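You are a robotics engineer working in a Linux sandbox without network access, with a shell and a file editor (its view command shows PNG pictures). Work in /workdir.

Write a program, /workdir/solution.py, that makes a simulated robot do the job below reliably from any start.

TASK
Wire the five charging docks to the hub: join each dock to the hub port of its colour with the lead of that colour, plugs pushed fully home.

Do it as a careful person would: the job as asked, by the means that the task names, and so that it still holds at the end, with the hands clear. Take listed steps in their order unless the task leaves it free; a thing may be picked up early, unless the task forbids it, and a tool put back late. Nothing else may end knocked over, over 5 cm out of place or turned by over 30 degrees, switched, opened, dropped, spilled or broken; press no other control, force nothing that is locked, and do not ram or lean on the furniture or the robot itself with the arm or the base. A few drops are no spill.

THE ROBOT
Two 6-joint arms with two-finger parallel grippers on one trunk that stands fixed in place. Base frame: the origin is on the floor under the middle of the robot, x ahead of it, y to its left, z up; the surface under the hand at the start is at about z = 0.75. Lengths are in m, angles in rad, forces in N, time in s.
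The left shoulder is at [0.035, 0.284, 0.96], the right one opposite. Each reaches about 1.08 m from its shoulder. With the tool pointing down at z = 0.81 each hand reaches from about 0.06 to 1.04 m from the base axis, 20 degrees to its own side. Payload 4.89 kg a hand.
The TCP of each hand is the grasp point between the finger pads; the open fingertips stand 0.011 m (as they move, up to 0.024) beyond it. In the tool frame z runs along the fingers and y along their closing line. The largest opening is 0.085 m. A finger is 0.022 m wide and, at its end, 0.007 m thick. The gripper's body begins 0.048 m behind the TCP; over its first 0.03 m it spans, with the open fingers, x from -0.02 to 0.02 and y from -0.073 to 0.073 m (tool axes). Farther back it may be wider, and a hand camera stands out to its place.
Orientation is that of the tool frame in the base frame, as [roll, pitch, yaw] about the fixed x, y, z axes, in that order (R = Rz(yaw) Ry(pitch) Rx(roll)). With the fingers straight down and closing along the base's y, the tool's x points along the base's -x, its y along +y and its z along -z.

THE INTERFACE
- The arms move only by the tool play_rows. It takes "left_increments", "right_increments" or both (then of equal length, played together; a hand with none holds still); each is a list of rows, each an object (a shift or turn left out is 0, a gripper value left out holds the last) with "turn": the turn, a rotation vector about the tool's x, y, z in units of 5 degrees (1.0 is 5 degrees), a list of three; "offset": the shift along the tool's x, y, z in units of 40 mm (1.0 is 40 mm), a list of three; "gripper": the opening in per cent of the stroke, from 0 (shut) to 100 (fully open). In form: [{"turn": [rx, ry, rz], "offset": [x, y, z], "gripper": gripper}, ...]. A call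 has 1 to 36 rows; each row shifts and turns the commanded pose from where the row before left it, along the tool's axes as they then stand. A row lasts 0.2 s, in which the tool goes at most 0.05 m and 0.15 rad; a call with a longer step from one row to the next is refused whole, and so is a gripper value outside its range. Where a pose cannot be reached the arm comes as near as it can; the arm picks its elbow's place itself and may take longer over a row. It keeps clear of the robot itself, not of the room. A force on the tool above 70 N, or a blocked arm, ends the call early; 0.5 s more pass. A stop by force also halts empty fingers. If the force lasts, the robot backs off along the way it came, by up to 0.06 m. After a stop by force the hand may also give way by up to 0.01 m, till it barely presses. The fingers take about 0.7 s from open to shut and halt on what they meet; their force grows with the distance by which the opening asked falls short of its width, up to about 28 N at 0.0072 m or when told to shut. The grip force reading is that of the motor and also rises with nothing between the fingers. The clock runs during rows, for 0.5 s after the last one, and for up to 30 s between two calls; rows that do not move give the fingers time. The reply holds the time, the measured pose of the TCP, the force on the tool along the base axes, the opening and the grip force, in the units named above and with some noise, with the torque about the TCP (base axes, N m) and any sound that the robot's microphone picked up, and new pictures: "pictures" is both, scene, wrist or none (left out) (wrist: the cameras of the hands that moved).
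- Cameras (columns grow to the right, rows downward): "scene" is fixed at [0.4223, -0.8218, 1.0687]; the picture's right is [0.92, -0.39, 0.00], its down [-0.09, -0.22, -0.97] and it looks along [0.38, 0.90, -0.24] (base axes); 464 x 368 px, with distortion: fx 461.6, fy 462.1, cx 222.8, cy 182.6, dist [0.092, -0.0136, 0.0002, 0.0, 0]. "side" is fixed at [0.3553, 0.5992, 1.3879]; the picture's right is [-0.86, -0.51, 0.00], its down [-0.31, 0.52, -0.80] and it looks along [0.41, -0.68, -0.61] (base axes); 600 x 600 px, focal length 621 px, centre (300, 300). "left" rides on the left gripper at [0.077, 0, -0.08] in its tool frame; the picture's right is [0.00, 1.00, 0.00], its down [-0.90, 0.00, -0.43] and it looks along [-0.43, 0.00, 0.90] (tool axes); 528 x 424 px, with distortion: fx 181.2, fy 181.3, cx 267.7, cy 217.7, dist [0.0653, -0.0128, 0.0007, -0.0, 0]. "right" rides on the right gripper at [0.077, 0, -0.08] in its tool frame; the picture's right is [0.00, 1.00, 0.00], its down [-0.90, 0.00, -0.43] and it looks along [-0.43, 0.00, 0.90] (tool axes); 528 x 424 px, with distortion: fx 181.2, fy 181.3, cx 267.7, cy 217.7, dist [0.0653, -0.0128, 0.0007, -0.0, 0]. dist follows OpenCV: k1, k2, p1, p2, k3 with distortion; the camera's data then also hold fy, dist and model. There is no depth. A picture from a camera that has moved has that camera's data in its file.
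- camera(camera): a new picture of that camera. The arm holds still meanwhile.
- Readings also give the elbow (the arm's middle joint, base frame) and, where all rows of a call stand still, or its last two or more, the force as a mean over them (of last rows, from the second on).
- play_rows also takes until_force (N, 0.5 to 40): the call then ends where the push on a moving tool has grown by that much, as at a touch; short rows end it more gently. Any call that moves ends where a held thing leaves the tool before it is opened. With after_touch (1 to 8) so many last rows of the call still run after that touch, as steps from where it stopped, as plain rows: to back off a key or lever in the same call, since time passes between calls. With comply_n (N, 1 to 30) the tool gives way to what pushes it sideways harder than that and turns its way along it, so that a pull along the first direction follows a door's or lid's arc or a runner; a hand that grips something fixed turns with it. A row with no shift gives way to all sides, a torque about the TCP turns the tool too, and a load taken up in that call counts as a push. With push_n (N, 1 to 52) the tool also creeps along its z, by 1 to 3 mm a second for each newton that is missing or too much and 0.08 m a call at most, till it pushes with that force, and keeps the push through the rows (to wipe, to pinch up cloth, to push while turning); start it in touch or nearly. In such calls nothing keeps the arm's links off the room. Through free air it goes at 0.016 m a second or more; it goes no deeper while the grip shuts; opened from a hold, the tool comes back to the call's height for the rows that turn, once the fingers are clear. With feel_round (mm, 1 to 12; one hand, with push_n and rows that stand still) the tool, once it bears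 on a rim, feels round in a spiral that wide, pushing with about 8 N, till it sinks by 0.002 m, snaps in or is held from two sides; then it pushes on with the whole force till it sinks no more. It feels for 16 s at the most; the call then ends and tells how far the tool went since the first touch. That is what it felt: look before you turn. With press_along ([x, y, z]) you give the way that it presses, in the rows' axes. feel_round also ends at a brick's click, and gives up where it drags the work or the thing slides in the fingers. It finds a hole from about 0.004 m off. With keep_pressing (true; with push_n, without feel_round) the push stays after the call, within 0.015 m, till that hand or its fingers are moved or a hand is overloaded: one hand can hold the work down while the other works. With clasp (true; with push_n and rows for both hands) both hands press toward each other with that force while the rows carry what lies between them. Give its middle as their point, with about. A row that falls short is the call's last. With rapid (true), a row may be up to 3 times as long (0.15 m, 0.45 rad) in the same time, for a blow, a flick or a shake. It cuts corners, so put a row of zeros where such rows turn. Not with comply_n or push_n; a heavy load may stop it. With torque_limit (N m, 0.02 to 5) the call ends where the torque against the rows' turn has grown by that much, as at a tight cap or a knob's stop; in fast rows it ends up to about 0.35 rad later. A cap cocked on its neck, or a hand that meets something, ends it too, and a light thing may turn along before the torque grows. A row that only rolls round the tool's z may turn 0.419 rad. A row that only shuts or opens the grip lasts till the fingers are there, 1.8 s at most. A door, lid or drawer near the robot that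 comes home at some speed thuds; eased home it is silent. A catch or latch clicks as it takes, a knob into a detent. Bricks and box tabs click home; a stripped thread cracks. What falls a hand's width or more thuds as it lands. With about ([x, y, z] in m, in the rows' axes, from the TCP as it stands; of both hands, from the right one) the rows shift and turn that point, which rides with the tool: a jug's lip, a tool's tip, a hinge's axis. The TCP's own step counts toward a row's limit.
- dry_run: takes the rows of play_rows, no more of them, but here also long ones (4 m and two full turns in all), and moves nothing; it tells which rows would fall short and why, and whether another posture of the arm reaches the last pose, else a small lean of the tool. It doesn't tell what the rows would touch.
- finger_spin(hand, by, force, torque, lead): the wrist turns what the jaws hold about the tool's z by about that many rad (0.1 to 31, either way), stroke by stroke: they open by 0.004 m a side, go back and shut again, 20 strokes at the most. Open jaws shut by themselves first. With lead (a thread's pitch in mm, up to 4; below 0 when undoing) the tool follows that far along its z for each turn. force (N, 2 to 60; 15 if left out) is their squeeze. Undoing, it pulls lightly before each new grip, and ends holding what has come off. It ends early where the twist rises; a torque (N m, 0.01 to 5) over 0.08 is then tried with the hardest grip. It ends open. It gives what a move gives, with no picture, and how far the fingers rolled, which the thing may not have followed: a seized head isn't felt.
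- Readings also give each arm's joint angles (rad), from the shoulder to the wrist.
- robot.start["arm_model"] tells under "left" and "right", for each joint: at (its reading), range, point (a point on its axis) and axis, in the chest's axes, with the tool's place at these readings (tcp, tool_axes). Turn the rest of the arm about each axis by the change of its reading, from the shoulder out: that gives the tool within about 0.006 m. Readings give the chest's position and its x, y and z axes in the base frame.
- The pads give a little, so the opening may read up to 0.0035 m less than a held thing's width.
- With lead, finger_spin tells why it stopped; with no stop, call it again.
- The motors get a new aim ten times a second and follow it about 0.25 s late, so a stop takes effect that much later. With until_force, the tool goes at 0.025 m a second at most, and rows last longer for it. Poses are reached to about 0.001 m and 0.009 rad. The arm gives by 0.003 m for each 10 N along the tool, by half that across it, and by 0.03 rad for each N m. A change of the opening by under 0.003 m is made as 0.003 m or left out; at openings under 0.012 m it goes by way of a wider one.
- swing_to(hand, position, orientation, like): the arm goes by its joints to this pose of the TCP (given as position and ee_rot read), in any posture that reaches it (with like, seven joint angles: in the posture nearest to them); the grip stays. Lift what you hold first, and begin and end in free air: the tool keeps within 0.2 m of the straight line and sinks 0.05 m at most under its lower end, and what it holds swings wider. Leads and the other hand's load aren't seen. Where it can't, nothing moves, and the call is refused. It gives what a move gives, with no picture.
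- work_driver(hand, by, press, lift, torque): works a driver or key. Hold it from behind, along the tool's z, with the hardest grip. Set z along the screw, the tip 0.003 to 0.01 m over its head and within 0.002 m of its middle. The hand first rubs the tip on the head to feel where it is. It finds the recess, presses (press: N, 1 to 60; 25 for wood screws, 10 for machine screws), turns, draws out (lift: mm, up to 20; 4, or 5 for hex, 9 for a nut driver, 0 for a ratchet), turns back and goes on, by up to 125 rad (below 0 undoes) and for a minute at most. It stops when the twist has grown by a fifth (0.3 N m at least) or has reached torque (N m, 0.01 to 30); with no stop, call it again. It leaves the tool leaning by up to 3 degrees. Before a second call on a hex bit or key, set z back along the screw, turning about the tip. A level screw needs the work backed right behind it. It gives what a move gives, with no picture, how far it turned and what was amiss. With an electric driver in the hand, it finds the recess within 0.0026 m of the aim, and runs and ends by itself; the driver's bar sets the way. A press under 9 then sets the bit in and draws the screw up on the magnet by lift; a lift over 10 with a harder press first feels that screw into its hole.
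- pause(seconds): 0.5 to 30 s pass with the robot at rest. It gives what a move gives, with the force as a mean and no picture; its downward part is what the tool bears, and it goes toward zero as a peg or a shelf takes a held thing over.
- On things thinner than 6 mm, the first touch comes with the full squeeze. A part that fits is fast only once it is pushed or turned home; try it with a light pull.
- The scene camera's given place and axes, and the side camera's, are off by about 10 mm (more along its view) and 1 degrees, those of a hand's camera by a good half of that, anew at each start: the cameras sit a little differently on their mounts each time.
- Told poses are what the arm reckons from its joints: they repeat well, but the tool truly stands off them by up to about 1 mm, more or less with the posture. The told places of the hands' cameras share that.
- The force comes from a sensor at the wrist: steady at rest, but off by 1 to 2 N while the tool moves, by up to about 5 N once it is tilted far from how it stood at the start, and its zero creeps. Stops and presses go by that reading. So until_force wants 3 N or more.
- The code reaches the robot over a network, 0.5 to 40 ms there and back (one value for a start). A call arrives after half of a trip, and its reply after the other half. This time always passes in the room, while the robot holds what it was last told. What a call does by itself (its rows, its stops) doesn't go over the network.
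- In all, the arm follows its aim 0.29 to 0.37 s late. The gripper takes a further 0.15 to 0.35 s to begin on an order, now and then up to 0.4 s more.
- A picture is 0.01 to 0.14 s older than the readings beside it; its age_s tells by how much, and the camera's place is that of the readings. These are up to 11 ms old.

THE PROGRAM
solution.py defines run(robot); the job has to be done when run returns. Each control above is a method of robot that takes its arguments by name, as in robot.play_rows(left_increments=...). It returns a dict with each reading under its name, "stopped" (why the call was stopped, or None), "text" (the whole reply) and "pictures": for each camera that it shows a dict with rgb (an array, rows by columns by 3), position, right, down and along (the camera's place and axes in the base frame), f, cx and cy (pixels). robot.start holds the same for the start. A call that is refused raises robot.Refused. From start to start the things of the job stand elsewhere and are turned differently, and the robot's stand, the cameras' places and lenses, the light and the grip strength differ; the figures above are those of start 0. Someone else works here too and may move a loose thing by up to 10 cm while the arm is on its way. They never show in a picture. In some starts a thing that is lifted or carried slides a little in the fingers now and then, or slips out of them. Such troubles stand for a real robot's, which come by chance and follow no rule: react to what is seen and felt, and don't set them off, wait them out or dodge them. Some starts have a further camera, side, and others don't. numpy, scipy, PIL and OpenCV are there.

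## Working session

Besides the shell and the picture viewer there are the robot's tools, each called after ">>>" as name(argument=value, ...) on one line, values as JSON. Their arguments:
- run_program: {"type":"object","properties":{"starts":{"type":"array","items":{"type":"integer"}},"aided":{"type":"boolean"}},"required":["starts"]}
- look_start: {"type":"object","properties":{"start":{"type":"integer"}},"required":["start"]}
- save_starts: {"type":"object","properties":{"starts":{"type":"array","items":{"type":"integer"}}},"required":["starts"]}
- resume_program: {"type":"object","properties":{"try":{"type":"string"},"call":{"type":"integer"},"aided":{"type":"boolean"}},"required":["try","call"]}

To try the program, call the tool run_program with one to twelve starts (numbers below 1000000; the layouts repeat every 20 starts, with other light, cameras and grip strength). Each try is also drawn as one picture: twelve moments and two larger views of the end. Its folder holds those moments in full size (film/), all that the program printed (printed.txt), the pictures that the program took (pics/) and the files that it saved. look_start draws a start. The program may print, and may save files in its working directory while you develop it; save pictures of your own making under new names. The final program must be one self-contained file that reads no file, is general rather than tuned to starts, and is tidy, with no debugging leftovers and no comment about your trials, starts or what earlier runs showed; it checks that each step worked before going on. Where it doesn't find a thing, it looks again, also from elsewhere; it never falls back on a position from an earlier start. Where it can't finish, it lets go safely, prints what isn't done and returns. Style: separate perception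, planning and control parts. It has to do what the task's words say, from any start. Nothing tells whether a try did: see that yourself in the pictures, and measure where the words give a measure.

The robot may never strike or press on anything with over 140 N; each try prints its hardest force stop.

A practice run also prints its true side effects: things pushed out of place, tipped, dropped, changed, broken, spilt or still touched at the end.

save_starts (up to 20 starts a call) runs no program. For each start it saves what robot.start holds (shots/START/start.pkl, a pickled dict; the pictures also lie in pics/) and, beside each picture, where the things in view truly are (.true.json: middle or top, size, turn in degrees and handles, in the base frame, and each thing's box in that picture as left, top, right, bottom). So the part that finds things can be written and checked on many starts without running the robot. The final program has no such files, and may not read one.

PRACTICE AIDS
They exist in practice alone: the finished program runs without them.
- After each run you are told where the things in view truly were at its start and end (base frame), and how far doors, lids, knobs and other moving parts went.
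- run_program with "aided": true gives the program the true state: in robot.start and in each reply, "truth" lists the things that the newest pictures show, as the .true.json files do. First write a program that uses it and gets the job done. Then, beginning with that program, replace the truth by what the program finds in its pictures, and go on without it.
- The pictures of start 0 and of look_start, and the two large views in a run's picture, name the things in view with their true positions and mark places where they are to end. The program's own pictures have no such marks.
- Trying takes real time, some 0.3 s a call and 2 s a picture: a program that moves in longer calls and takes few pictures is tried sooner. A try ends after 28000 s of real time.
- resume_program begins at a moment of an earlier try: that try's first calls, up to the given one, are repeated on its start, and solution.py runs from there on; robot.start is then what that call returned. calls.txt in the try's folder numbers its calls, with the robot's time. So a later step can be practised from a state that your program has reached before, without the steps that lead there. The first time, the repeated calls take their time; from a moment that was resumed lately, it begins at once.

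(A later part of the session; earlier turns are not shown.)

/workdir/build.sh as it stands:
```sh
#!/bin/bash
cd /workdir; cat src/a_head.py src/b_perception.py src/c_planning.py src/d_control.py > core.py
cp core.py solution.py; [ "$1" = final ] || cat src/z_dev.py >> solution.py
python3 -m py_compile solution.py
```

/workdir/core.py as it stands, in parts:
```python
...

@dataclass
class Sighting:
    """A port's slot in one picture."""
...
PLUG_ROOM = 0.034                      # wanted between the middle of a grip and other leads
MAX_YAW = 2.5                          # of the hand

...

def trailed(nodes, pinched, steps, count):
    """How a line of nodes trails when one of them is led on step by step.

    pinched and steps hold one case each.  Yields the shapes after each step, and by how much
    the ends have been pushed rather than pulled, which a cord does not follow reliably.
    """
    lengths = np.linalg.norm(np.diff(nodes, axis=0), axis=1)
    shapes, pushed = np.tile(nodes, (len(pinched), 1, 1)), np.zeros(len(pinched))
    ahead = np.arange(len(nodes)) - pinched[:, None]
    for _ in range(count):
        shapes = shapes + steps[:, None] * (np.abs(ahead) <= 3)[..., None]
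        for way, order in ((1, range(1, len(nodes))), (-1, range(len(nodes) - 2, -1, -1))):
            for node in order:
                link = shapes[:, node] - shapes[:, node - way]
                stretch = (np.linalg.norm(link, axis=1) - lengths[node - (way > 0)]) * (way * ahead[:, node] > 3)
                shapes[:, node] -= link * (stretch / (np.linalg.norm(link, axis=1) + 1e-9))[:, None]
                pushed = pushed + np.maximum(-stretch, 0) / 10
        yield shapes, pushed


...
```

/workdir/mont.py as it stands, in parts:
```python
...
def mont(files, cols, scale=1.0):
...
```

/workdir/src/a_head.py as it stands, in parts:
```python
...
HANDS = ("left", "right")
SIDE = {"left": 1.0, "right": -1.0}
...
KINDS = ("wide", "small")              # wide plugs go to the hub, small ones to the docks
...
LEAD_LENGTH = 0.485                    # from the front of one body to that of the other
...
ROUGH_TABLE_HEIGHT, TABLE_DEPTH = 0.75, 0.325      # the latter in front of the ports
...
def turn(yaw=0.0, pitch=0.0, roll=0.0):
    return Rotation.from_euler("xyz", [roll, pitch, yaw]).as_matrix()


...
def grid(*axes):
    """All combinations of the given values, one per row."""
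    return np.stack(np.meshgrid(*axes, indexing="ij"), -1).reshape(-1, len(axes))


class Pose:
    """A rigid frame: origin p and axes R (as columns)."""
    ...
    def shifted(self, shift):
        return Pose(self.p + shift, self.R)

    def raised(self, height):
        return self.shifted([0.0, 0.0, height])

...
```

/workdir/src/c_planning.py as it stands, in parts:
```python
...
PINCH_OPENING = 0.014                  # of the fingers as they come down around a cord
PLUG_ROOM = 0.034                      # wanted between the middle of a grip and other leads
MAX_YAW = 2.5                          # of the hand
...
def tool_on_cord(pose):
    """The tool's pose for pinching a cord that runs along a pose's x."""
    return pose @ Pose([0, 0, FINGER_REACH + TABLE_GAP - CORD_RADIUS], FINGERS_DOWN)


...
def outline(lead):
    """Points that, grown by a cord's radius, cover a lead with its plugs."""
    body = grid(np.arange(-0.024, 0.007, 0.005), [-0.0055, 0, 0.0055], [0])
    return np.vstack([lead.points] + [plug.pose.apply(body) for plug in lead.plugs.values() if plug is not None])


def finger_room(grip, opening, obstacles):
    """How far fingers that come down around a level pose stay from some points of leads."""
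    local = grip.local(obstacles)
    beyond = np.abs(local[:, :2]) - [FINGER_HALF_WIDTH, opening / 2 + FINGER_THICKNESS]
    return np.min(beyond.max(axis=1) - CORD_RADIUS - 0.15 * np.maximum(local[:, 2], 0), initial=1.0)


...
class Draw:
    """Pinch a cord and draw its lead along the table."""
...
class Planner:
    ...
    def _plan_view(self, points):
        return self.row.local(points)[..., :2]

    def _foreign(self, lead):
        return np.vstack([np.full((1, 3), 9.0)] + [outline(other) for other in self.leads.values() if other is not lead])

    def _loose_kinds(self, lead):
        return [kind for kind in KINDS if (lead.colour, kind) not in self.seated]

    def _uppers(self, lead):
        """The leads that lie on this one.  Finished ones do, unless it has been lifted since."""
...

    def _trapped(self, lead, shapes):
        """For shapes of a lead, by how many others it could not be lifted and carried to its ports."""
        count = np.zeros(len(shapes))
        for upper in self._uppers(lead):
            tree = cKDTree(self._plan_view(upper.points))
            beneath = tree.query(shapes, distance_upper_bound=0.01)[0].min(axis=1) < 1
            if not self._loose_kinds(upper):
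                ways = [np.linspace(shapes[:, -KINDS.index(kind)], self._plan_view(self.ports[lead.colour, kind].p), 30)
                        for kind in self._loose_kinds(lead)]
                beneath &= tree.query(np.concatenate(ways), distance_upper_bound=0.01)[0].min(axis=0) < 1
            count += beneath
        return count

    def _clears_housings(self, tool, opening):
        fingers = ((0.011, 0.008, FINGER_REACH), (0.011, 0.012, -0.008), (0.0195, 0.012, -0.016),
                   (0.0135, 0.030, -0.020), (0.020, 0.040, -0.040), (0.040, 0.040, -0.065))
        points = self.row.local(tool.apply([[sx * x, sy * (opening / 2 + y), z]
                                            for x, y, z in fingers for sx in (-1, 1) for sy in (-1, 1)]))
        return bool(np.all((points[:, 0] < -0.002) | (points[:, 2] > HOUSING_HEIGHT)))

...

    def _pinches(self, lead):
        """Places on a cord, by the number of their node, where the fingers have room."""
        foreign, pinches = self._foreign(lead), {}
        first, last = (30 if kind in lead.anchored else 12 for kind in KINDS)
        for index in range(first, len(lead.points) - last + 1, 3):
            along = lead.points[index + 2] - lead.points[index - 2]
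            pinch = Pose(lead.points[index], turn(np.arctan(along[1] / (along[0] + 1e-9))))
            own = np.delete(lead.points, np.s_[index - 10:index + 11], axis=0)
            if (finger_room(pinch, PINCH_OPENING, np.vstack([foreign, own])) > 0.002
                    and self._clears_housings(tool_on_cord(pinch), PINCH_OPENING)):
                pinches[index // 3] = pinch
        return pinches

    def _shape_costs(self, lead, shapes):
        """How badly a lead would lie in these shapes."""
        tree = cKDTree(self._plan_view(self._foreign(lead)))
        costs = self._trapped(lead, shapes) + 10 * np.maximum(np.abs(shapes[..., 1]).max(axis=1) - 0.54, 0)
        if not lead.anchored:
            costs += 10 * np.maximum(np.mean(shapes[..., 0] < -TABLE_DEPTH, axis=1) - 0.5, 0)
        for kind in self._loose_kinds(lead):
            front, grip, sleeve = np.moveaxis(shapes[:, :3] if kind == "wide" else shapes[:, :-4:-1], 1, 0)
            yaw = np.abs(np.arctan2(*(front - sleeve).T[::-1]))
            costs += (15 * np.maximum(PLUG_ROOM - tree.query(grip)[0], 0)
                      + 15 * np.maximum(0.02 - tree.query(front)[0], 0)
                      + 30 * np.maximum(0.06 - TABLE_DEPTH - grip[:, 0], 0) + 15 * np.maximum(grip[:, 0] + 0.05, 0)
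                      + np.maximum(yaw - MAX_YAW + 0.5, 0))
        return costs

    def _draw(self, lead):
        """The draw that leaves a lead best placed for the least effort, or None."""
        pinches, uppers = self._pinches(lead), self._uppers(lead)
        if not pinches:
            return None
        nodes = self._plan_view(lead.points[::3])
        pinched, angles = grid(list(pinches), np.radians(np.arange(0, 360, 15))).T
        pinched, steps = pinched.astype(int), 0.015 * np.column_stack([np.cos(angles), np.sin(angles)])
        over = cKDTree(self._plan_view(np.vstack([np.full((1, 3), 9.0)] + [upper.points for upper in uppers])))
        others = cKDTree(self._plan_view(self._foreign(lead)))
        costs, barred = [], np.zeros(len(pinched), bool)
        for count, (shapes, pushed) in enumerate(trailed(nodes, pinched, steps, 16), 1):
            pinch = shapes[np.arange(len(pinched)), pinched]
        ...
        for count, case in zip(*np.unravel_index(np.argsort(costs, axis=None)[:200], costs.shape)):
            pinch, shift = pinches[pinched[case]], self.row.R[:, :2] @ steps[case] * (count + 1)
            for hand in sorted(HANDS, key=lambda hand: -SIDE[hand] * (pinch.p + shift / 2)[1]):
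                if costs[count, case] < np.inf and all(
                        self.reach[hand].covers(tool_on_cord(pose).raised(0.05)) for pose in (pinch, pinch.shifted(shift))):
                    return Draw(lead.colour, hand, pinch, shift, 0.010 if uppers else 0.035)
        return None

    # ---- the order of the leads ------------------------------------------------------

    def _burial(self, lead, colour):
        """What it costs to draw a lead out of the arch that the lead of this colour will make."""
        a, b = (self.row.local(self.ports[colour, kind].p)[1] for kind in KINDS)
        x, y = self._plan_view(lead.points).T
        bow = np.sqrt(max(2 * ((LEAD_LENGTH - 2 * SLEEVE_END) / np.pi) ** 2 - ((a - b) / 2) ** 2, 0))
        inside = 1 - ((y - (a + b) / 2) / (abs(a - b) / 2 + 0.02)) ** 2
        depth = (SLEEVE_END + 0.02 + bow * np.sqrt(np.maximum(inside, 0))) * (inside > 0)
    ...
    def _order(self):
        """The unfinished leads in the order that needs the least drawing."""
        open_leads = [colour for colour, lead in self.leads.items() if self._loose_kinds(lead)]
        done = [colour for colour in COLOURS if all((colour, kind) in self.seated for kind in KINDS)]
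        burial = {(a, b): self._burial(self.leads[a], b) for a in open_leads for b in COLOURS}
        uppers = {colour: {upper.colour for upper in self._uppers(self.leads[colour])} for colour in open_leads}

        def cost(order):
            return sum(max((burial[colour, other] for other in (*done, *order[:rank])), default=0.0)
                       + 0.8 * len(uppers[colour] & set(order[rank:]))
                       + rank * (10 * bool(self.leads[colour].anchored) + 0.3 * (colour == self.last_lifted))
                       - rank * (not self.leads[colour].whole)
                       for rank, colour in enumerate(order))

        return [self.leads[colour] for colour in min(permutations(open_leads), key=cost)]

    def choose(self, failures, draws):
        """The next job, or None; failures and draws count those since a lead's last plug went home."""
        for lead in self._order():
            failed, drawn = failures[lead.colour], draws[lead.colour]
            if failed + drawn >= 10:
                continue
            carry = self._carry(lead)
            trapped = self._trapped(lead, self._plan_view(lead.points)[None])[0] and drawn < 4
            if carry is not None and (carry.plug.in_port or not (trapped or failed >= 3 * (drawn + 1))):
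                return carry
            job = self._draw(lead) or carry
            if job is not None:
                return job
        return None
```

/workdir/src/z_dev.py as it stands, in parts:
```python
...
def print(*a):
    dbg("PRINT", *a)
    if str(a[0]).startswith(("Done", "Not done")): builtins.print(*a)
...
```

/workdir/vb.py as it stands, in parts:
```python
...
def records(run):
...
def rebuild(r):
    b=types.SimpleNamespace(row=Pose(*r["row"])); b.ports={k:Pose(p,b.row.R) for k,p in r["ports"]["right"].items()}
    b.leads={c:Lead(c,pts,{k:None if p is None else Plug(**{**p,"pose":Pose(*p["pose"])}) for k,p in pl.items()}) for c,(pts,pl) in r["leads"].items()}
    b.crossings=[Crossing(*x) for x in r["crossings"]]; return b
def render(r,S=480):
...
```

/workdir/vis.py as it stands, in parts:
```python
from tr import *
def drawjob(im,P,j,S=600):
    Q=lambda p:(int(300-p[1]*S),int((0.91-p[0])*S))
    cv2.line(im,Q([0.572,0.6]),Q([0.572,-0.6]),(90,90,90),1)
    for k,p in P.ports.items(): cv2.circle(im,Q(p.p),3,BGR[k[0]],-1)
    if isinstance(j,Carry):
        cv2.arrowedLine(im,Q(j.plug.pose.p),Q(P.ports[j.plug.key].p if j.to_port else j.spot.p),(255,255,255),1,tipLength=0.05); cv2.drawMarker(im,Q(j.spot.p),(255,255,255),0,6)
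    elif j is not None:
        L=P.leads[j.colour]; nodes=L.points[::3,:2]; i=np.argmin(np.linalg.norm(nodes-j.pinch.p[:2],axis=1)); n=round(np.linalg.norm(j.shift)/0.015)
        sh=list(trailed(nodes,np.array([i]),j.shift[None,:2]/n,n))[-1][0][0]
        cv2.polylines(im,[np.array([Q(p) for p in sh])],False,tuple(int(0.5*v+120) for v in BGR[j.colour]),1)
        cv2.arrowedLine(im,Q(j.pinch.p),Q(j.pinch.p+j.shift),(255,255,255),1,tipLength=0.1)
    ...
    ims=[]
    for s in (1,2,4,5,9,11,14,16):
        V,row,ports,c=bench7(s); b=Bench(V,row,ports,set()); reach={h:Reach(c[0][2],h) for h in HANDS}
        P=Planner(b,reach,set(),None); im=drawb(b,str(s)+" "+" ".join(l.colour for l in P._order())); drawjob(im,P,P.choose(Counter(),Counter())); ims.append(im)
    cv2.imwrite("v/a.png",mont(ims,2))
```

```bash
cd /workdir; cut -c1-420 runs/008_start0/log.txt; python3 vb.py 008_start0
```

```text
[16 34] calib 46 (array([-1.6,  3. ,  8.7,  4.1, -2.7, -8.5]), 8, array([899.5, 788. ]))
[30 65] calib 55 (array([-6.3, -5.5,  3.3, -6. , -4.2,  4.4]), 9, array([899.5, 786.7]))
[36 79] SURVEY 12 r485 (799 52 3 y1 p-0 r-1 f0.12) (797 122 3 y1 p-0 r-2 f0.14) | o480 (846 -6 3 y4 p-1 r-1 f0.12) (843 -75 3 y0 p-0 r-3 f0.10) | y485 (852 -199 3 y-15 p0 r2 f0.06) (867 -130 3 y-10 p-0 r-3 f0.09) | g480 (750 -261 4 y39 p-1 r0 f0.09) (794 -316 3 y39 p-0 r-5 f0.07) | b480 (734 228 4 y-13 p-0 r-1 f0.09) (750 296 4 y-13 p-0 r2 f0.09) X y>o o>y
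[36 79] DRAW red left (575.6 82.9 751.2 | y85.2 p-0.0 r0.0) by [-120.    0.] lift 0.01
[38 87]   cord 0.0010000000000000078
[44 96]   grip 3.2
[50 110] DRAW green right (600.7 -427.8 750.0 | y-44.6 p0.0 r0.0) by [ -30. -120.] lift 0.01
[52 115]   cord 6.938893903907228e-18
[55 121] STOP stopped in row 9 (right hand): the force on the tool changed by as much as  [[-0.1, -0.1, -0.2], [-0.6, 0.6, 1.2]]
[55 121]   short 2.9
[57 123]   grip 2.9
[69 154] SURVEY 12 r490 (672 51 2 y1 p6 r1 f0.11) (674 119 4 y-0 p3 r-1 f0.09) | o480 (846 -6 3 y4 p-1 r-1 f0.11) (843 -75 3 y0 p0 r-3 f0.10) | y480 (852 -199 3 y-16 p-0 r2 f0.06) (866 -130 3 y-10 p-0 r-3 f0.09) | g485 (673 -345 3 y56 p-0 r-1 f0.09) (719 -398 4 y58 p-1 r1 f0.08) | b480 (734 228 4 y-13 p-1 r-0 f0.09) (750 296 4 y-13 p-0 r1 f0.09) X y>o o>y
[69 154] DRAW red left (462.7 87.3 699.9 | y84.5 p-0.0 r0.0) by [-20.   0.] lift 0.01
[71 161]   cord -0.0002499999999999933
[76 169]   grip 2.0
[82 182] DRAW yellow right (781.3 -177.7 751.8 | y-16.4 p0.0 r0.0) by [  0. -80.] lift 0.035
[84 188]   cord -0.000999999999999994
[87 193] STOP stopped in row 8 (right hand): the force on the tool changed by as much as  [[-0.4, 0.2, 0.1], [-0.7, -0.7, 1.7]]
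[87 193]   short 3.0
[89 196]   grip 3.2
[101 224] SURVEY 12 r480 (662 50 3 y2 p1 r-5 f0.11) (661 122 4 y-1 p1 r-1 f0.10) | o480 (846 -6 4 y4 p-1 r-0 f0.11) (841 -76 3 y13 p1 r-3 f0.10) | y485 (851 -279 3 y-22 p0 r-0 f0.07) (867 -130 3 y-15 p-1 r-3 f0.09) | g485 (673 -345 3 y56 p-0 r-4 f0.10) (719 -398 4 y59 p-2 r-10 f0.10) | b485 (734 228 4 y-13 p-0 r-0 f0.09) (750 296 4 y-13 p-0 r2 f0.09) X y>o o>y
[101 224] DRAW red left (458.1 87.9 688.9 | y84.4 p-0.0 r0.0) by [-20.   0.] lift 0.01
[104 232]   cord 0.0005000000000000074
[109 240]   grip 2.0
[115 253] DRAW orange right (626.0 -62.5 750.2 | y-81.6 p0.0 r0.0) by [-100.  100.] lift 0.01
[117 259]   cord 6.938893903907228e-18
[120 265] STOP stopped in row 8 (right hand): the force on the tool changed by as much as  [[-0.6, 1.0, 0.5], [-1.3, 0.4, 1.4]]
[120 265]   short 3.0
[122 267]   grip 2.9
[134 296] SURVEY 12 r490 (657 48 3 y-0 p1 r-5 f0.10) (654 126 3 y-0 p3 r0 f0.11) | o480 (736 4 3 y-16 p-1 r-4 f0.11) (726 -60 3 y1 p2 r2 f0.13) | y480 (820 -253 3 y-39 p-0 r-1 f0.09) (801 -110 3 y-23 p-0 r-2 f0.09) | g480 (673 -345 3 y56 p-0 r-2 f0.09) (719 -398 3 y58 p-1 r-0 f0.08) | b485 (734 228 4 y-13 p-0 r-0 f0.09) (750 296 4 y-13 p-0 r1 f0.09) X o>r o>r y>o o>y
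[134 296] DRAW red left (454.2 87.3 681.6 | y89.0 p-0.0 r0.0) by [-20.   0.] lift 0.01
[136 303]   cord 0.001250000000000008
[142 312]   grip 2.0
[148 326] DRAW blue left (585.1 262.4 751.3 | y-9.1 p0.0 r0.0) by [  0. 100.] lift 0.01
[149 329]   cord 0.0007500000000000076
[153 335] STOP stopped in row 8 (left hand): the force on the tool changed by as much as w [[0.2, 0.1, 0.4], [-0.2, 0.1, 0.3]]
[153 335]   short 2.0
[155 338]   grip 2.9
[167 364] SURVEY 12 r485 (654 48 3 y-0 p3 r-3 f0.12) (648 129 3 y0 p3 r2 f0.13) | o485 (736 4 3 y-17 p-1 r-4 f0.12) (726 -60 3 y1 p2 r1 f0.12) | y480 (820 -253 3 y-39 p-1 r-5 f0.10) (801 -110 3 y-23 p-0 r-1 f0.09) | g485 (673 -345 4 y56 p-1 r-3 f0.09) (719 -398 4 y58 p-1 r4 f0.08) | b480 (701 266 4 y-45 p0 r-2 f0.11) (748 294 4 y-26 p-0 r5 f0.09) X o>r y>o o>y
[167 364] real 332 cpu 23
```

View /workdir/v/a.png

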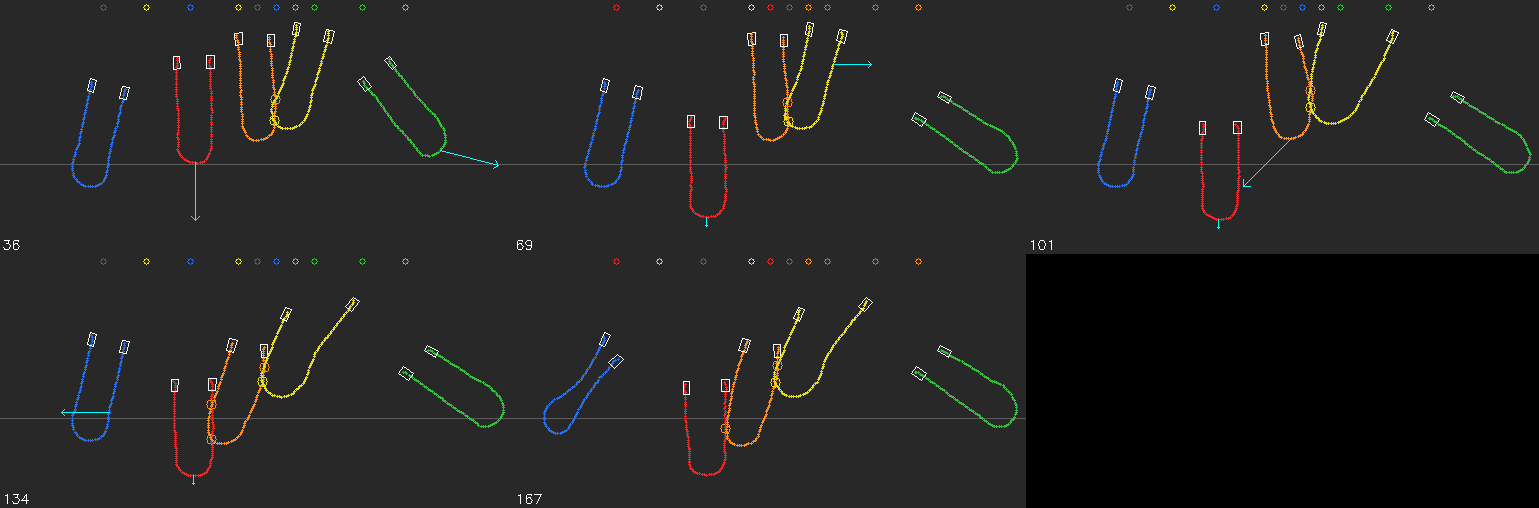

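```bash
cd /workdir; python3 - <<'E'
s=open('src/c_planning.py').read()
a=s.index("def trailed("); b=s.index("@dataclass\nclass Carry")
s=s[:a]+'''def trailed(nodes, drag, pinched, steps, count):
    """How a springy line that rubs on the table follows when one of its links is led on.

    pinched and steps hold one case each, drag a row of the nodes' friction for each case.
    Yields the shapes after each of count steps.
    """
    nodes, steps = nodes @ [1, 1j], (steps @ [1, 1j])[:, None]
    links = np.diff(nodes)
    numbers, unit = np.arange(len(links)), np.eye(len(links))
    between = 1.0 * (numbers < np.arange(len(nodes))[:, None]) - (numbers < pinched[:, None, None])
    bends = np.diff(unit, axis=0)
    springs = STIFFNESS * (bends.T @ bends + 2 * unit * unit[pinched, None])
    angles, moves = np.zeros((len(pinched), len(links))), steps
    for done in range(1, count + 1):
        levers = between * (1j * links * np.exp(1j * angles))[:, None]
        for _ in range(3):
            rubbing = (levers.conj() * (drag / (np.abs(moves) + 0.001))[..., None]).transpose(0, 2, 1)
            change = np.linalg.solve(springs + (rubbing @ levers).real,
                                     -springs @ angles[..., None] - rubbing.sum(axis=2, keepdims=True).__mul__(steps[..., None]).real)
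            moves = steps + (levers @ change)[..., 0]
        angles = angles + change[..., 0]
        shapes = nodes[pinched, None] + done * steps + (between @ (links * np.exp(1j * angles))[..., None])[..., 0]
        yield np.stack([shapes.real, shapes.imag], -1)


'''.replace("rubbing.sum(axis=2, keepdims=True).__mul__(steps[..., None]).real","(rubbing.sum(axis=2) * steps).real[..., None]")+s[b:]
s=s.replace("MAX_YAW = 2.5 ","STIFFNESS = 0.5\nMAX_YAW = 2.5 ")
open('src/c_planning.py','w').write(s)
E
./build.sh; cat > t7.py <<'E'
from vb import *
import core
R=records("008_start0")
cases=[(0,0),(0,1),(1,1),(2,1),(3,1)]
def sim(r,j,pw,lifted):
    L=rebuild(r).leads[j["colour"]]; nodes=L.points[::4,:2]; i=np.argmin(np.linalg.norm((nodes[1:]+nodes[:-1])/2-j["pinch"][0][:2],axis=1))
    n=max(1,round(np.linalg.norm(j["shift"])/0.015)); w=np.ones(len(nodes)); w[[0,1,-2,-1]]=pw
    lift=0.035 if j["colour"]=="yellow" else 0.01
    drag=w*np.clip(np.abs(np.arange(len(nodes))-i-0.5)*0.02/(lifted*lift**0.5),0,1)**4
    return list(core.trailed(nodes,drag[None],np.array([i]),j["shift"][None,:2]/n,n))[-1][0]
res=[]
for K in (0.1,0.2,0.4,0.8,1.6,3.2,6.4):
  for pw in (1,2,4):
    for lifted in (0.5,1.0,1.5):
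        core.STIFFNESS=K; e=[]
        for a,k in cases:
            j=R[a]["jobs"][k]; s=sim(R[a],j,pw,lifted); L=rebuild(R[a+1]).leads[j["colour"]]
            e+=[np.linalg.norm(s[q]-L.points[::4,:2][q]) for q in (0,3,20,23)]
        res.append((round(1e3*np.sqrt(np.mean(np.square(e))),1),K,pw,lifted))
print(sorted(res)[:10])
_,core.STIFFNESS,pw,lifted=min(res); ims=[]; S=480; Q=lambda p:(int((0.49-p[1])*S),int((0.915-p[0])*S))
for a,k in cases:
    im=render(R[a+1]); cv2.polylines(im,[np.array([Q(p) for p in sim(R[a],R[a]["jobs"][k],pw,lifted)])],False,(255,255,255),1); ims.append(im)
cv2.imwrite("v/a.png",mont(ims,3))
E
python3 t7.py
```

```text
[(np.float64(11.9), 3.2, 4, 1.5), (np.float64(12.1), 3.2, 4, 1.0), (np.float64(12.3), 1.6, 2, 1.5), (np.float64(12.6), 3.2, 4, 0.5), (np.float64(12.8), 1.6, 4, 1.5), (np.float64(12.8), 3.2, 2, 1.0), (np.float64(13.2), 1.6, 2, 1.0), (np.float64(13.2), 6.4, 4, 1.0), (np.float64(13.3), 3.2, 2, 1.5), (np.float64(13.3), 6.4, 4, 0.5)]
```

View /workdir/v/a.png

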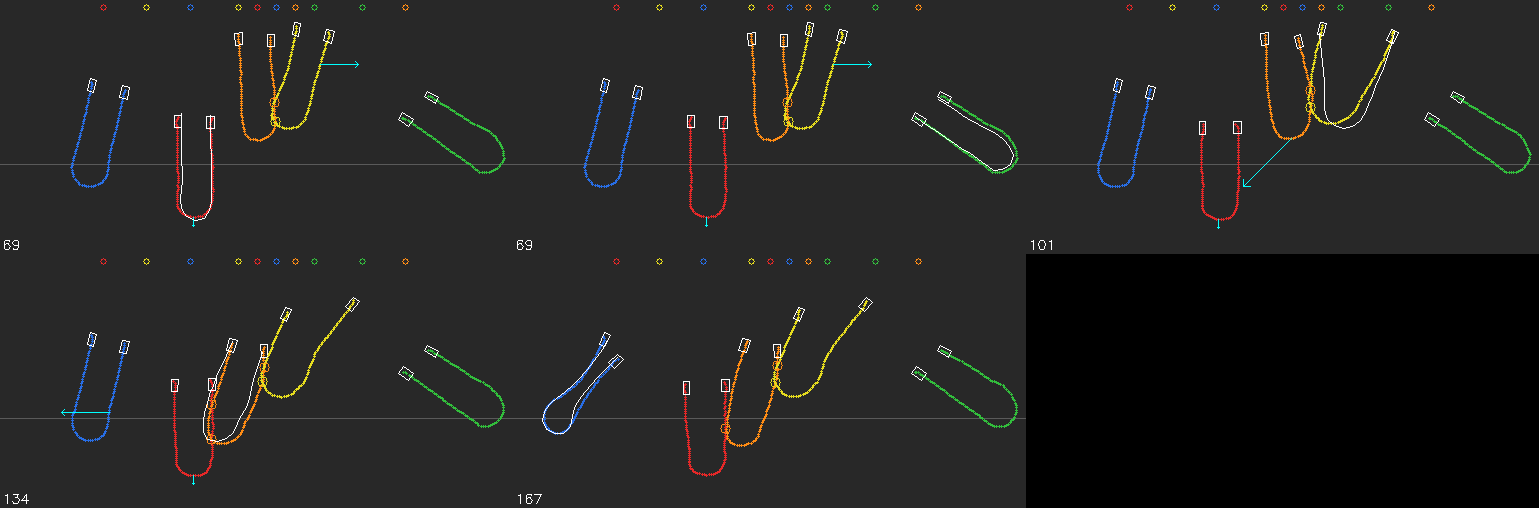

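```bash
cd /workdir; python3 - <<'E'
s=open('src/c_planning.py').read()
s=s.replace("STIFFNESS = 0.5\n","STIFFNESS = 2.2                        # of a lead's bends, against its friction on the table\nNODES, STEP = 25, 0.015                # of the model of a lead that is drawn\n")
a=s.index("    def _trapped("); b=s.index("    def _clears_housings")
s=s[:a]+'''    def _trapped(self, lead, shapes):
        """For shapes of a lead, round how many wired leads it would be wound on the way to its ports."""
        ways = np.concatenate([
            np.linspace(shapes[:, -KINDS.index(kind)], self._plan_view(self.ports[lead.colour, kind].p), 24)
            for kind in self._loose_kinds(lead)]).swapaxes(0, 1)
        count = np.zeros(len(shapes))
        for upper in self._uppers(lead):
            if upper.anchored:
                tree = cKDTree(self._plan_view(upper.points))
                count += np.all([tree.query(line, distance_upper_bound=0.012)[0].min(axis=1) < 1
                                 for line in (shapes, ways)], axis=0)
        return count

'''+s[b:]
a=s.index("    def _pinches("); b=s.index("    # ---- the order of the leads")
s=s[:a]+'''    def _pinches(self, lead):
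        """Places on a cord, by the number of their link in the model, where the fingers have room."""
        foreign, pinches = self._foreign(lead), {}
        first, last = (7 if kind in lead.anchored else 3 for kind in KINDS)
        for link in range(first, NODES - 1 - last):
            index = round((link + 0.5) / (NODES - 1) * (len(lead.points) - 1))
            along = lead.points[index + 2] - lead.points[index - 2]
            pinch = Pose(lead.points[index], turn(np.arctan(along[1] / (along[0] + 1e-9))))
            own = np.delete(lead.points, np.s_[max(index - 10, 0):index + 11], axis=0)
            if (finger_room(pinch, PINCH_OPENING, np.vstack([foreign, own])) > 0.002
                    and self._clears_housings(tool_on_cord(pinch), PINCH_OPENING)):
                pinches[link] = pinch
        return pinches

    def _shape_costs(self, lead, shapes):
        """How badly a lead would lie in these shapes."""
        room = cKDTree(self._plan_view(self._foreign(lead))).query(shapes, distance_upper_bound=0.05)[0]
        costs = (self._trapped(lead, shapes) + 0.5 * np.mean(room < 0.012, axis=1)
                 + 10 * np.maximum(np.abs(shapes[..., 1]).max(axis=1) - 0.54, 0)
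                 + 10 * np.maximum(shapes[..., 0].max(axis=1) + 0.03, 0) * (not lead.anchored)
                 + 10 * np.maximum(np.mean(shapes[..., 0] < -TABLE_DEPTH, axis=1) - 0.64, 0))
        for kind in self._loose_kinds(lead):
            line, gaps = (values[:, ::1 - 2 * KINDS.index(kind)] for values in (shapes, room))
            own = np.linalg.norm(line[:, 7:] - line[:, 1:2], axis=-1).min(axis=1)
            yaw = np.abs(np.arctan2(*(line[:, 0] - line[:, 2]).T[::-1]))
            costs += (15 * np.maximum(PLUG_ROOM - np.minimum(gaps[:, 1], own - 0.01), 0)
                      + 15 * np.maximum(0.022 - gaps[:, 0], 0) + 5 * np.maximum(0.012 - gaps[:, 2:4].min(axis=1), 0)
                      + 30 * np.maximum(0.055 - TABLE_DEPTH - line[:, 1, 0], 0)
                      + 15 * np.maximum(line[:, 1, 0] + 0.05, 0)
                      + 0.05 * yaw + np.maximum(yaw - MAX_YAW + 0.5, 0))
        return costs

    def _draw(self, lead, least):
        """The draw of at least so many steps that leaves a lead best placed for little effort, or None."""
        pinches, uppers = self._pinches(lead), self._uppers(lead)
        if not pinches:
            return None
        lift = 0.010 if uppers else 0.035
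        nodes = self._plan_view(lead.points[np.rint(np.linspace(0, len(lead.points) - 1, NODES)).astype(int)])
        pinched, angles = grid(list(pinches), np.radians(np.arange(0, 360, 15))).T
        pinched, steps = pinched.astype(int), STEP * np.column_stack([np.cos(angles), np.sin(angles)])
        from_pinch = np.abs(np.arange(NODES) - pinched[:, None] - 0.5) * LEAD_LENGTH / NODES
        drag = np.minimum(from_pinch / (1.2 * np.sqrt(lift)), 1) ** 4
        for kind, end in zip(KINDS, ([0, 1], [-1, -2])):
            drag[:, end] = 100 if kind in lead.anchored else 3 * drag[:, end]
        over = cKDTree(self._plan_view(np.vstack([FAR_AWAY] + [upper.points for upper in uppers])))
        others = cKDTree(self._plan_view(self._foreign(lead)))
        start = self._plan_view([pinches[link].p for link in pinched])
        costs, barred = [], np.zeros(len(pinched), bool)
        for count, shapes in enumerate(trailed(nodes, drag, pinched, steps, 17), 1):
            pinch = start + count * steps
            barred |= (over.query(pinch)[0] < 0.018) | (pinch[:, 0] > -0.05)
            for end in (-KINDS.index(kind) for kind in lead.anchored):
                barred |= np.linalg.norm(pinch - nodes[end], axis=1) > np.maximum(
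                    0.85 * from_pinch[:, end], np.linalg.norm(start - nodes[end], axis=1))
            costs.append(self._shape_costs(lead, shapes) + STEP * count + 0.2 * (others.query(pinch)[0] < 0.022)
                         + np.where(barred | (count < least), np.inf, 0))
        costs = np.array(costs)
        for done, case in zip(*np.unravel_index(np.argsort(costs, axis=None)[:200], costs.shape)):
            pinch, shift = pinches[pinched[case]], self.row.R[:, :2] @ steps[case] * (done + 1)
            tools = [tool_on_cord(pose).raised(0.05) for pose in (pinch, pinch.shifted(shift))]
            for hand in sorted(HANDS, key=lambda hand: -SIDE[hand] * (pinch.p + shift / 2)[1]):
                if costs[done, case] < np.inf and all(map(self.reach[hand].covers, tools)):
                    return Draw(lead.colour, hand, pinch, shift, lift)
        return None

'''+s[b:]
s=s.replace("np.vstack([np.full((1, 3), 9.0)] + [outline(other)","np.vstack([FAR_AWAY] + [outline(other)")
s=s.replace("MAX_YAW = 2.5 ","FAR_AWAY = np.full((1, 3), 9.0)\nMAX_YAW = 2.5 ")
s=s.replace("""        uppers = {colour: {upper.colour for upper in self._uppers(self.leads[colour])} for colour in open_leads}
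""","""        crossings = Counter((crossing.lower, crossing.upper) for crossing in self.bench.crossings)
""").replace("0.8 * len(uppers[colour] & set(order[rank:]))","0.8 * sum(crossings[colour, other] for other in order[rank:])")
s=s.replace("self._draw(lead) or carry","self._draw(lead, 2 + drawn) or carry")
s=s.replace("""        for upper in self._uppers(lead):
            ways = np.linspace(plug""","""        for upper in self._uppers(lead):
            ways = np.linspace(plug""")
open('src/c_planning.py','w').write(s)
s=open('vis.py').read()
a=s.index("        L=P.leads[j.colour]; nodes"); b=s.index("        cv2.polylines")
s=s[:a]+"        sh=predict(P.leads[j.colour],j.pinch.p,j.shift,j.lift)\n"+s[b:]
s=s.replace("def drawjob",'''def predict(L,p,shift,lift):
    nodes=L.points[np.rint(np.linspace(0,len(L.points)-1,NODES)).astype(int),:2]; i=np.argmin(np.linalg.norm((nodes[1:]+nodes[:-1])/2-p[:2],axis=1)); n=round(np.linalg.norm(shift)/0.015)
    drag=np.minimum(np.abs(np.arange(NODES)-i-0.5)*LEAD_LENGTH/NODES/(1.2*lift**0.5),1)**4
    for kind,end in zip(KINDS,([0,1],[-1,-2])): drag[end]=100 if kind in L.anchored else 3*drag[end]
    return list(trailed(nodes,drag[None],np.array([i]),shift[None,:2]/n,n))[-1][0]
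def drawjob''')
s=s.replace("drawjob(im,P,P.choose(Counter(),Counter())); ims","t=time.time(); drawjob(im,P,P.choose(Counter(),Counter())); print(time.time()-t); ims").replace("(1,2,4,5,9,11,14,16)","(2,5,9,16)")
open('vis.py','w').write(s)
E
./build.sh; python3 vis.py
```

```text
0.24160218238830566
0.13077330589294434
0.021328449249267578
0.006873130798339844
```

View /workdir/v/a.png

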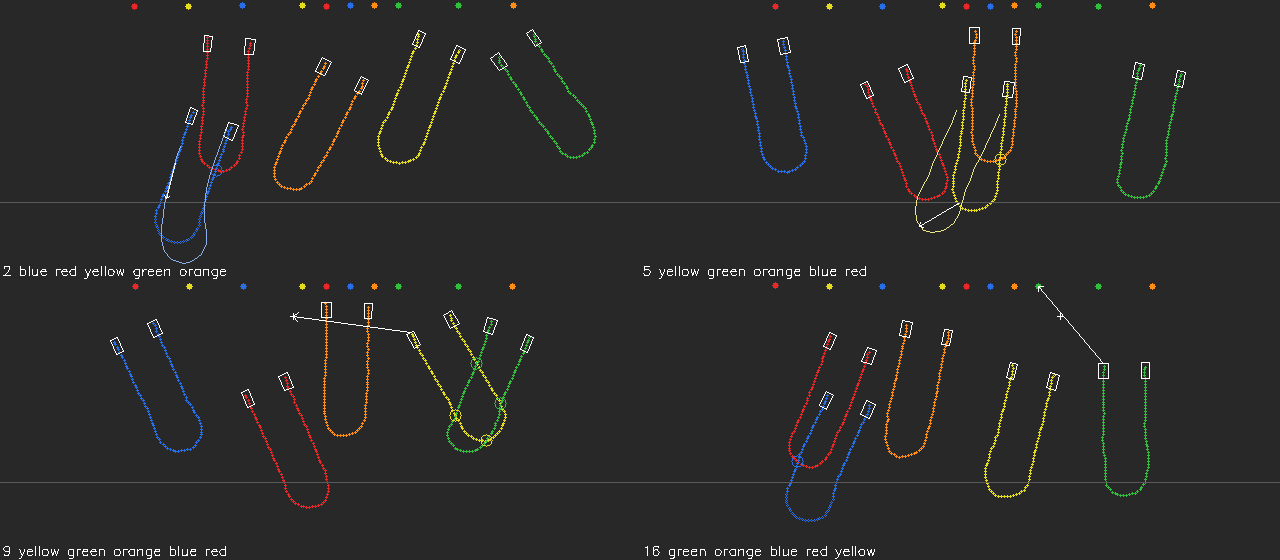

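>>> run_program(starts=[0,1,2,9], aided=true)

```text
start 0: the program ran to its end; ended at 1496 s after 657 calls; force stops 0; side effects: none; picture: runs/009_start0/film.png
truly, at the start (base frame, m): blue charging lead middle [0.61, 0.292, 0.752]; wide blue plug middle [0.721, 0.231, 0.754], turned -103.0 degrees; small blue plug middle [0.736, 0.299, 0.754], turned -103.0 degrees; red charging lead middle [0.663, 0.085, 0.752]; wide red plug middle [0.786, 0.053, 0.754], turned -89.0 degrees; small red plug middle [0.783, 0.122, 0.754], turned -89.0 degrees; orange charging lead middle [0.71, -0.045, 0.753]; wide orange plug middle [0.833, -0.006, 0.754], turned -86.0 degrees; small orange plug middle [0.829, -0.074, 0.754], turned -90.0 degrees; yellow charging lead middle [0.729, -0.128, 0.753]; wide yellow plug middle [0.84, -0.194, 0.754], turned -105.0 degrees; small yellow plug middle [0.852, -0.126, 0.754], turned -100.0 degrees; green charging lead middle [0.667, -0.372, 0.752]; wide green plug middle [0.741, -0.268, 0.754], turned -51.0 degrees; small green plug middle [0.784, -0.324, 0.754], turned -51.0 degrees; docked smartwatch middle [0.948, -0.355, 0.814], turned -90.0 degrees
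truly, at the end (base frame, m): blue charging lead middle [0.772, 0.004, 0.767]; wide blue plug middle [0.887, -0.085, 0.788], turned -90.0 degrees; small blue plug middle [0.885, 0.095, 0.787], turned -90.0 degrees; red charging lead middle [0.803, 0.121, 0.768]; wide red plug middle [0.887, -0.045, 0.788], turned -90.0 degrees; small red plug middle [0.886, 0.275, 0.788], turned -89.0 degrees; orange charging lead middle [0.743, -0.245, 0.764]; wide orange plug middle [0.661, -0.092, 0.754], turned -153.0 degrees; small orange plug middle [0.884, -0.35, 0.788], turned 72.0 degrees; yellow charging lead middle [0.782, 0.061, 0.77]; wide yellow plug middle [0.887, -0.005, 0.788], turned -90.0 degrees; small yellow plug middle [0.886, 0.184, 0.788], turned -89.0 degrees; green charging lead middle [0.768, -0.208, 0.768]; wide green plug middle [0.887, -0.165, 0.788], turned -90.0 degrees; small green plug middle [0.886, -0.265, 0.788], turned -90.0 degrees; docked smartwatch middle [0.948, -0.355, 0.814], turned -90.0 degrees
Not done, plugs not home: wide orange

start 1: the program ran to its end; ended at 914 s after 448 calls; force stops 0; side effects: none; picture: runs/009_start1/film.png
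truly, at the start (base frame, m): blue charging lead middle [0.72, 0.289, 0.752]; wide blue plug middle [0.843, 0.256, 0.754], turned -89.0 degrees; small blue plug middle [0.84, 0.326, 0.754], turned -89.0 degrees; red charging lead middle [0.597, -0.007, 0.751]; wide red plug middle [0.715, -0.053, 0.754], turned -96.0 degrees; small red plug middle [0.721, 0.017, 0.754], turned -96.0 degrees; orange charging lead middle [0.715, -0.081, 0.754]; wide orange plug middle [0.828, -0.028, 0.754], turned -81.0 degrees; small orange plug middle [0.838, -0.097, 0.754], turned -81.0 degrees; yellow charging lead middle [0.638, -0.183, 0.752]; wide yellow plug middle [0.765, -0.174, 0.754], turned -70.0 degrees; small yellow plug middle [0.739, -0.108, 0.754], turned -70.0 degrees; green charging lead middle [0.592, -0.381, 0.751]; wide green plug middle [0.672, -0.282, 0.754], turned -55.0 degrees; small green plug middle [0.711, -0.34, 0.754], turned -55.0 degrees
truly, at the end (base frame, m): blue charging lead middle [0.773, 0.005, 0.769]; wide blue plug middle [0.887, -0.085, 0.788], turned -90.0 degrees; small blue plug middle [0.886, 0.095, 0.788], turned -90.0 degrees; red charging lead middle [0.802, 0.112, 0.764]; wide red plug middle [0.887, -0.045, 0.788], turned -91.0 degrees; small red plug middle [0.885, 0.275, 0.787], turned -90.0 degrees; orange charging lead middle [0.778, -0.238, 0.768]; wide orange plug middle [0.887, -0.125, 0.788], turned -90.0 degrees; small orange plug middle [0.886, -0.355, 0.788], turned -90.0 degrees; yellow charging lead middle [0.773, 0.091, 0.768]; wide yellow plug middle [0.887, -0.005, 0.788], turned -90.0 degrees; small yellow plug middle [0.886, 0.185, 0.788], turned -90.0 degrees; green charging lead middle [0.768, -0.208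, 0.769]; wide green plug middle [0.887, -0.165, 0.788], turned -90.0 degrees; small green plug middle [0.886, -0.265, 0.788], turned -90.0 degrees; docked smartwatch middle [0.948, -0.355, 0.814], turned -90.0 degrees
Done: all ten plugs are home.

start 2: the program ran to its end; ended at 1058 s after 524 calls; force stops 0; side effects: none; picture: runs/009_start2/film.png
truly, at the start (base frame, m): blue charging lead middle [0.589, 0.188, 0.75]; wide blue plug middle [0.691, 0.115, 0.755], turned -110.0 degrees; small blue plug middle [0.715, 0.18, 0.754], turned -109.0 degrees; red charging lead middle [0.712, 0.127, 0.752]; wide red plug middle [0.832, 0.084, 0.754], turned -94.0 degrees; small red plug middle [0.836, 0.154, 0.754], turned -94.0 degrees; orange charging lead middle [0.674, -0.016, 0.752]; wide orange plug middle [0.799, -0.04, 0.754], turned -117.0 degrees; small orange plug middle [0.766, -0.102, 0.754], turned -117.0 degrees; yellow charging lead middle [0.719, -0.186, 0.752]; wide yellow plug middle [0.819, -0.264, 0.754], turned -112.0 degrees; small yellow plug middle [0.844, -0.198, 0.754], turned -112.0 degrees; green charging lead middle [0.726, -0.43, 0.752]; wide green plug middle [0.807, -0.332, 0.754], turned -56.0 degrees; small green plug middle [0.845, -0.391, 0.754], turned -56.0 degrees; docked smartwatch middle [0.948, -0.265, 0.814], turned -90.0 degrees
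truly, at the end (base frame, m): blue charging lead middle [0.773, 0.008, 0.768]; wide blue plug middle [0.887, -0.085, 0.788], turned -90.0 degrees; small blue plug middle [0.886, 0.095, 0.788], turned -90.0 degrees; red charging lead middle [0.799, 0.115, 0.771]; wide red plug middle [0.887, -0.045, 0.788], turned -90.0 degrees; small red plug middle [0.886, 0.275, 0.788], turned -89.0 degrees; orange charging lead middle [0.778, -0.241, 0.771]; wide orange plug middle [0.887, -0.125, 0.788], turned -90.0 degrees; small orange plug middle [0.886, -0.354, 0.788], turned -91.0 degrees; yellow charging lead middle [0.774, 0.089, 0.769]; wide yellow plug middle [0.887, -0.005, 0.788], turned -90.0 degrees; small yellow plug middle [0.886, 0.185, 0.788], turned -90.0 degrees; green charging lead middle [0.768, -0.209, 0.767]; wide green plug middle [0.887, -0.165, 0.788], turned -90.0 degrees; small green plug middle [0.886, -0.265, 0.788], turned -90.0 degrees; docked smartwatch middle [0.948, -0.355, 0.814], turned -90.0 degrees
Done: all ten plugs are home.

start 9: the program ran to its end; ended at 2369 s after 1015 calls; force stops 0; side effects: none; picture: runs/009_start9/film.png
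truly, at the start (base frame, m): blue charging lead middle [0.704, 0.223, 0.752]; wide blue plug middle [0.83, 0.243, 0.754], turned -65.0 degrees; small blue plug middle [0.799, 0.305, 0.754], turned -65.0 degrees; red charging lead middle [0.614, 0.007, 0.752]; wide red plug middle [0.74, 0.024, 0.754], turned -67.0 degrees; small red plug middle [0.712, 0.087, 0.754], turned -67.0 degrees; orange charging lead middle [0.738, -0.076, 0.752]; wide orange plug middle [0.86, -0.043, 0.754], turned -91.0 degrees; small orange plug middle [0.858, -0.113, 0.754], turned -91.0 degrees; yellow charging lead middle [0.722, -0.281, 0.753]; wide yellow plug middle [0.845, -0.252, 0.754], turned -60.0 degrees; small yellow plug middle [0.81, -0.19, 0.754], turned -63.0 degrees; green charging lead middle [0.706, -0.302, 0.753]; wide green plug middle [0.833, -0.317, 0.755], turned -108.0 degrees; small green plug middle [0.803, -0.379, 0.754], turned -113.0 degrees; docked smartwatch middle [0.948, -0.265, 0.814], turned -90.0 degrees
truly, at the end (base frame, m): blue charging lead middle [0.772, 0.007, 0.771]; wide blue plug middle [0.887, -0.084, 0.788], turned -92.0 degrees; small blue plug middle [0.885, 0.095, 0.787], turned -90.0 degrees; red charging lead middle [0.799, 0.119, 0.769]; wide red plug middle [0.887, -0.044, 0.788], turned -92.0 degrees; small red plug middle [0.886, 0.275, 0.788], turned -89.0 degrees; orange charging lead middle [0.779, -0.236, 0.767]; wide orange plug middle [0.887, -0.125, 0.788], turned -89.0 degrees; small orange plug middle [0.886, -0.355, 0.788], turned -91.0 degrees; yellow charging lead middle [0.796, 0.109, 0.778]; wide yellow plug middle [0.887, -0.005, 0.788], turned -90.0 degrees; small yellow plug middle [0.885, 0.184,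 0.788], turned -88.0 degrees; green charging lead middle [0.776, -0.228, 0.769]; wide green plug middle [0.887, -0.165, 0.788], turned -91.0 degrees; small green plug middle [0.886, -0.265, 0.788], turned -92.0 degrees; docked smartwatch middle [0.948, -0.355, 0.814], turned -90.0 degrees
Done: all ten plugs are home.
```

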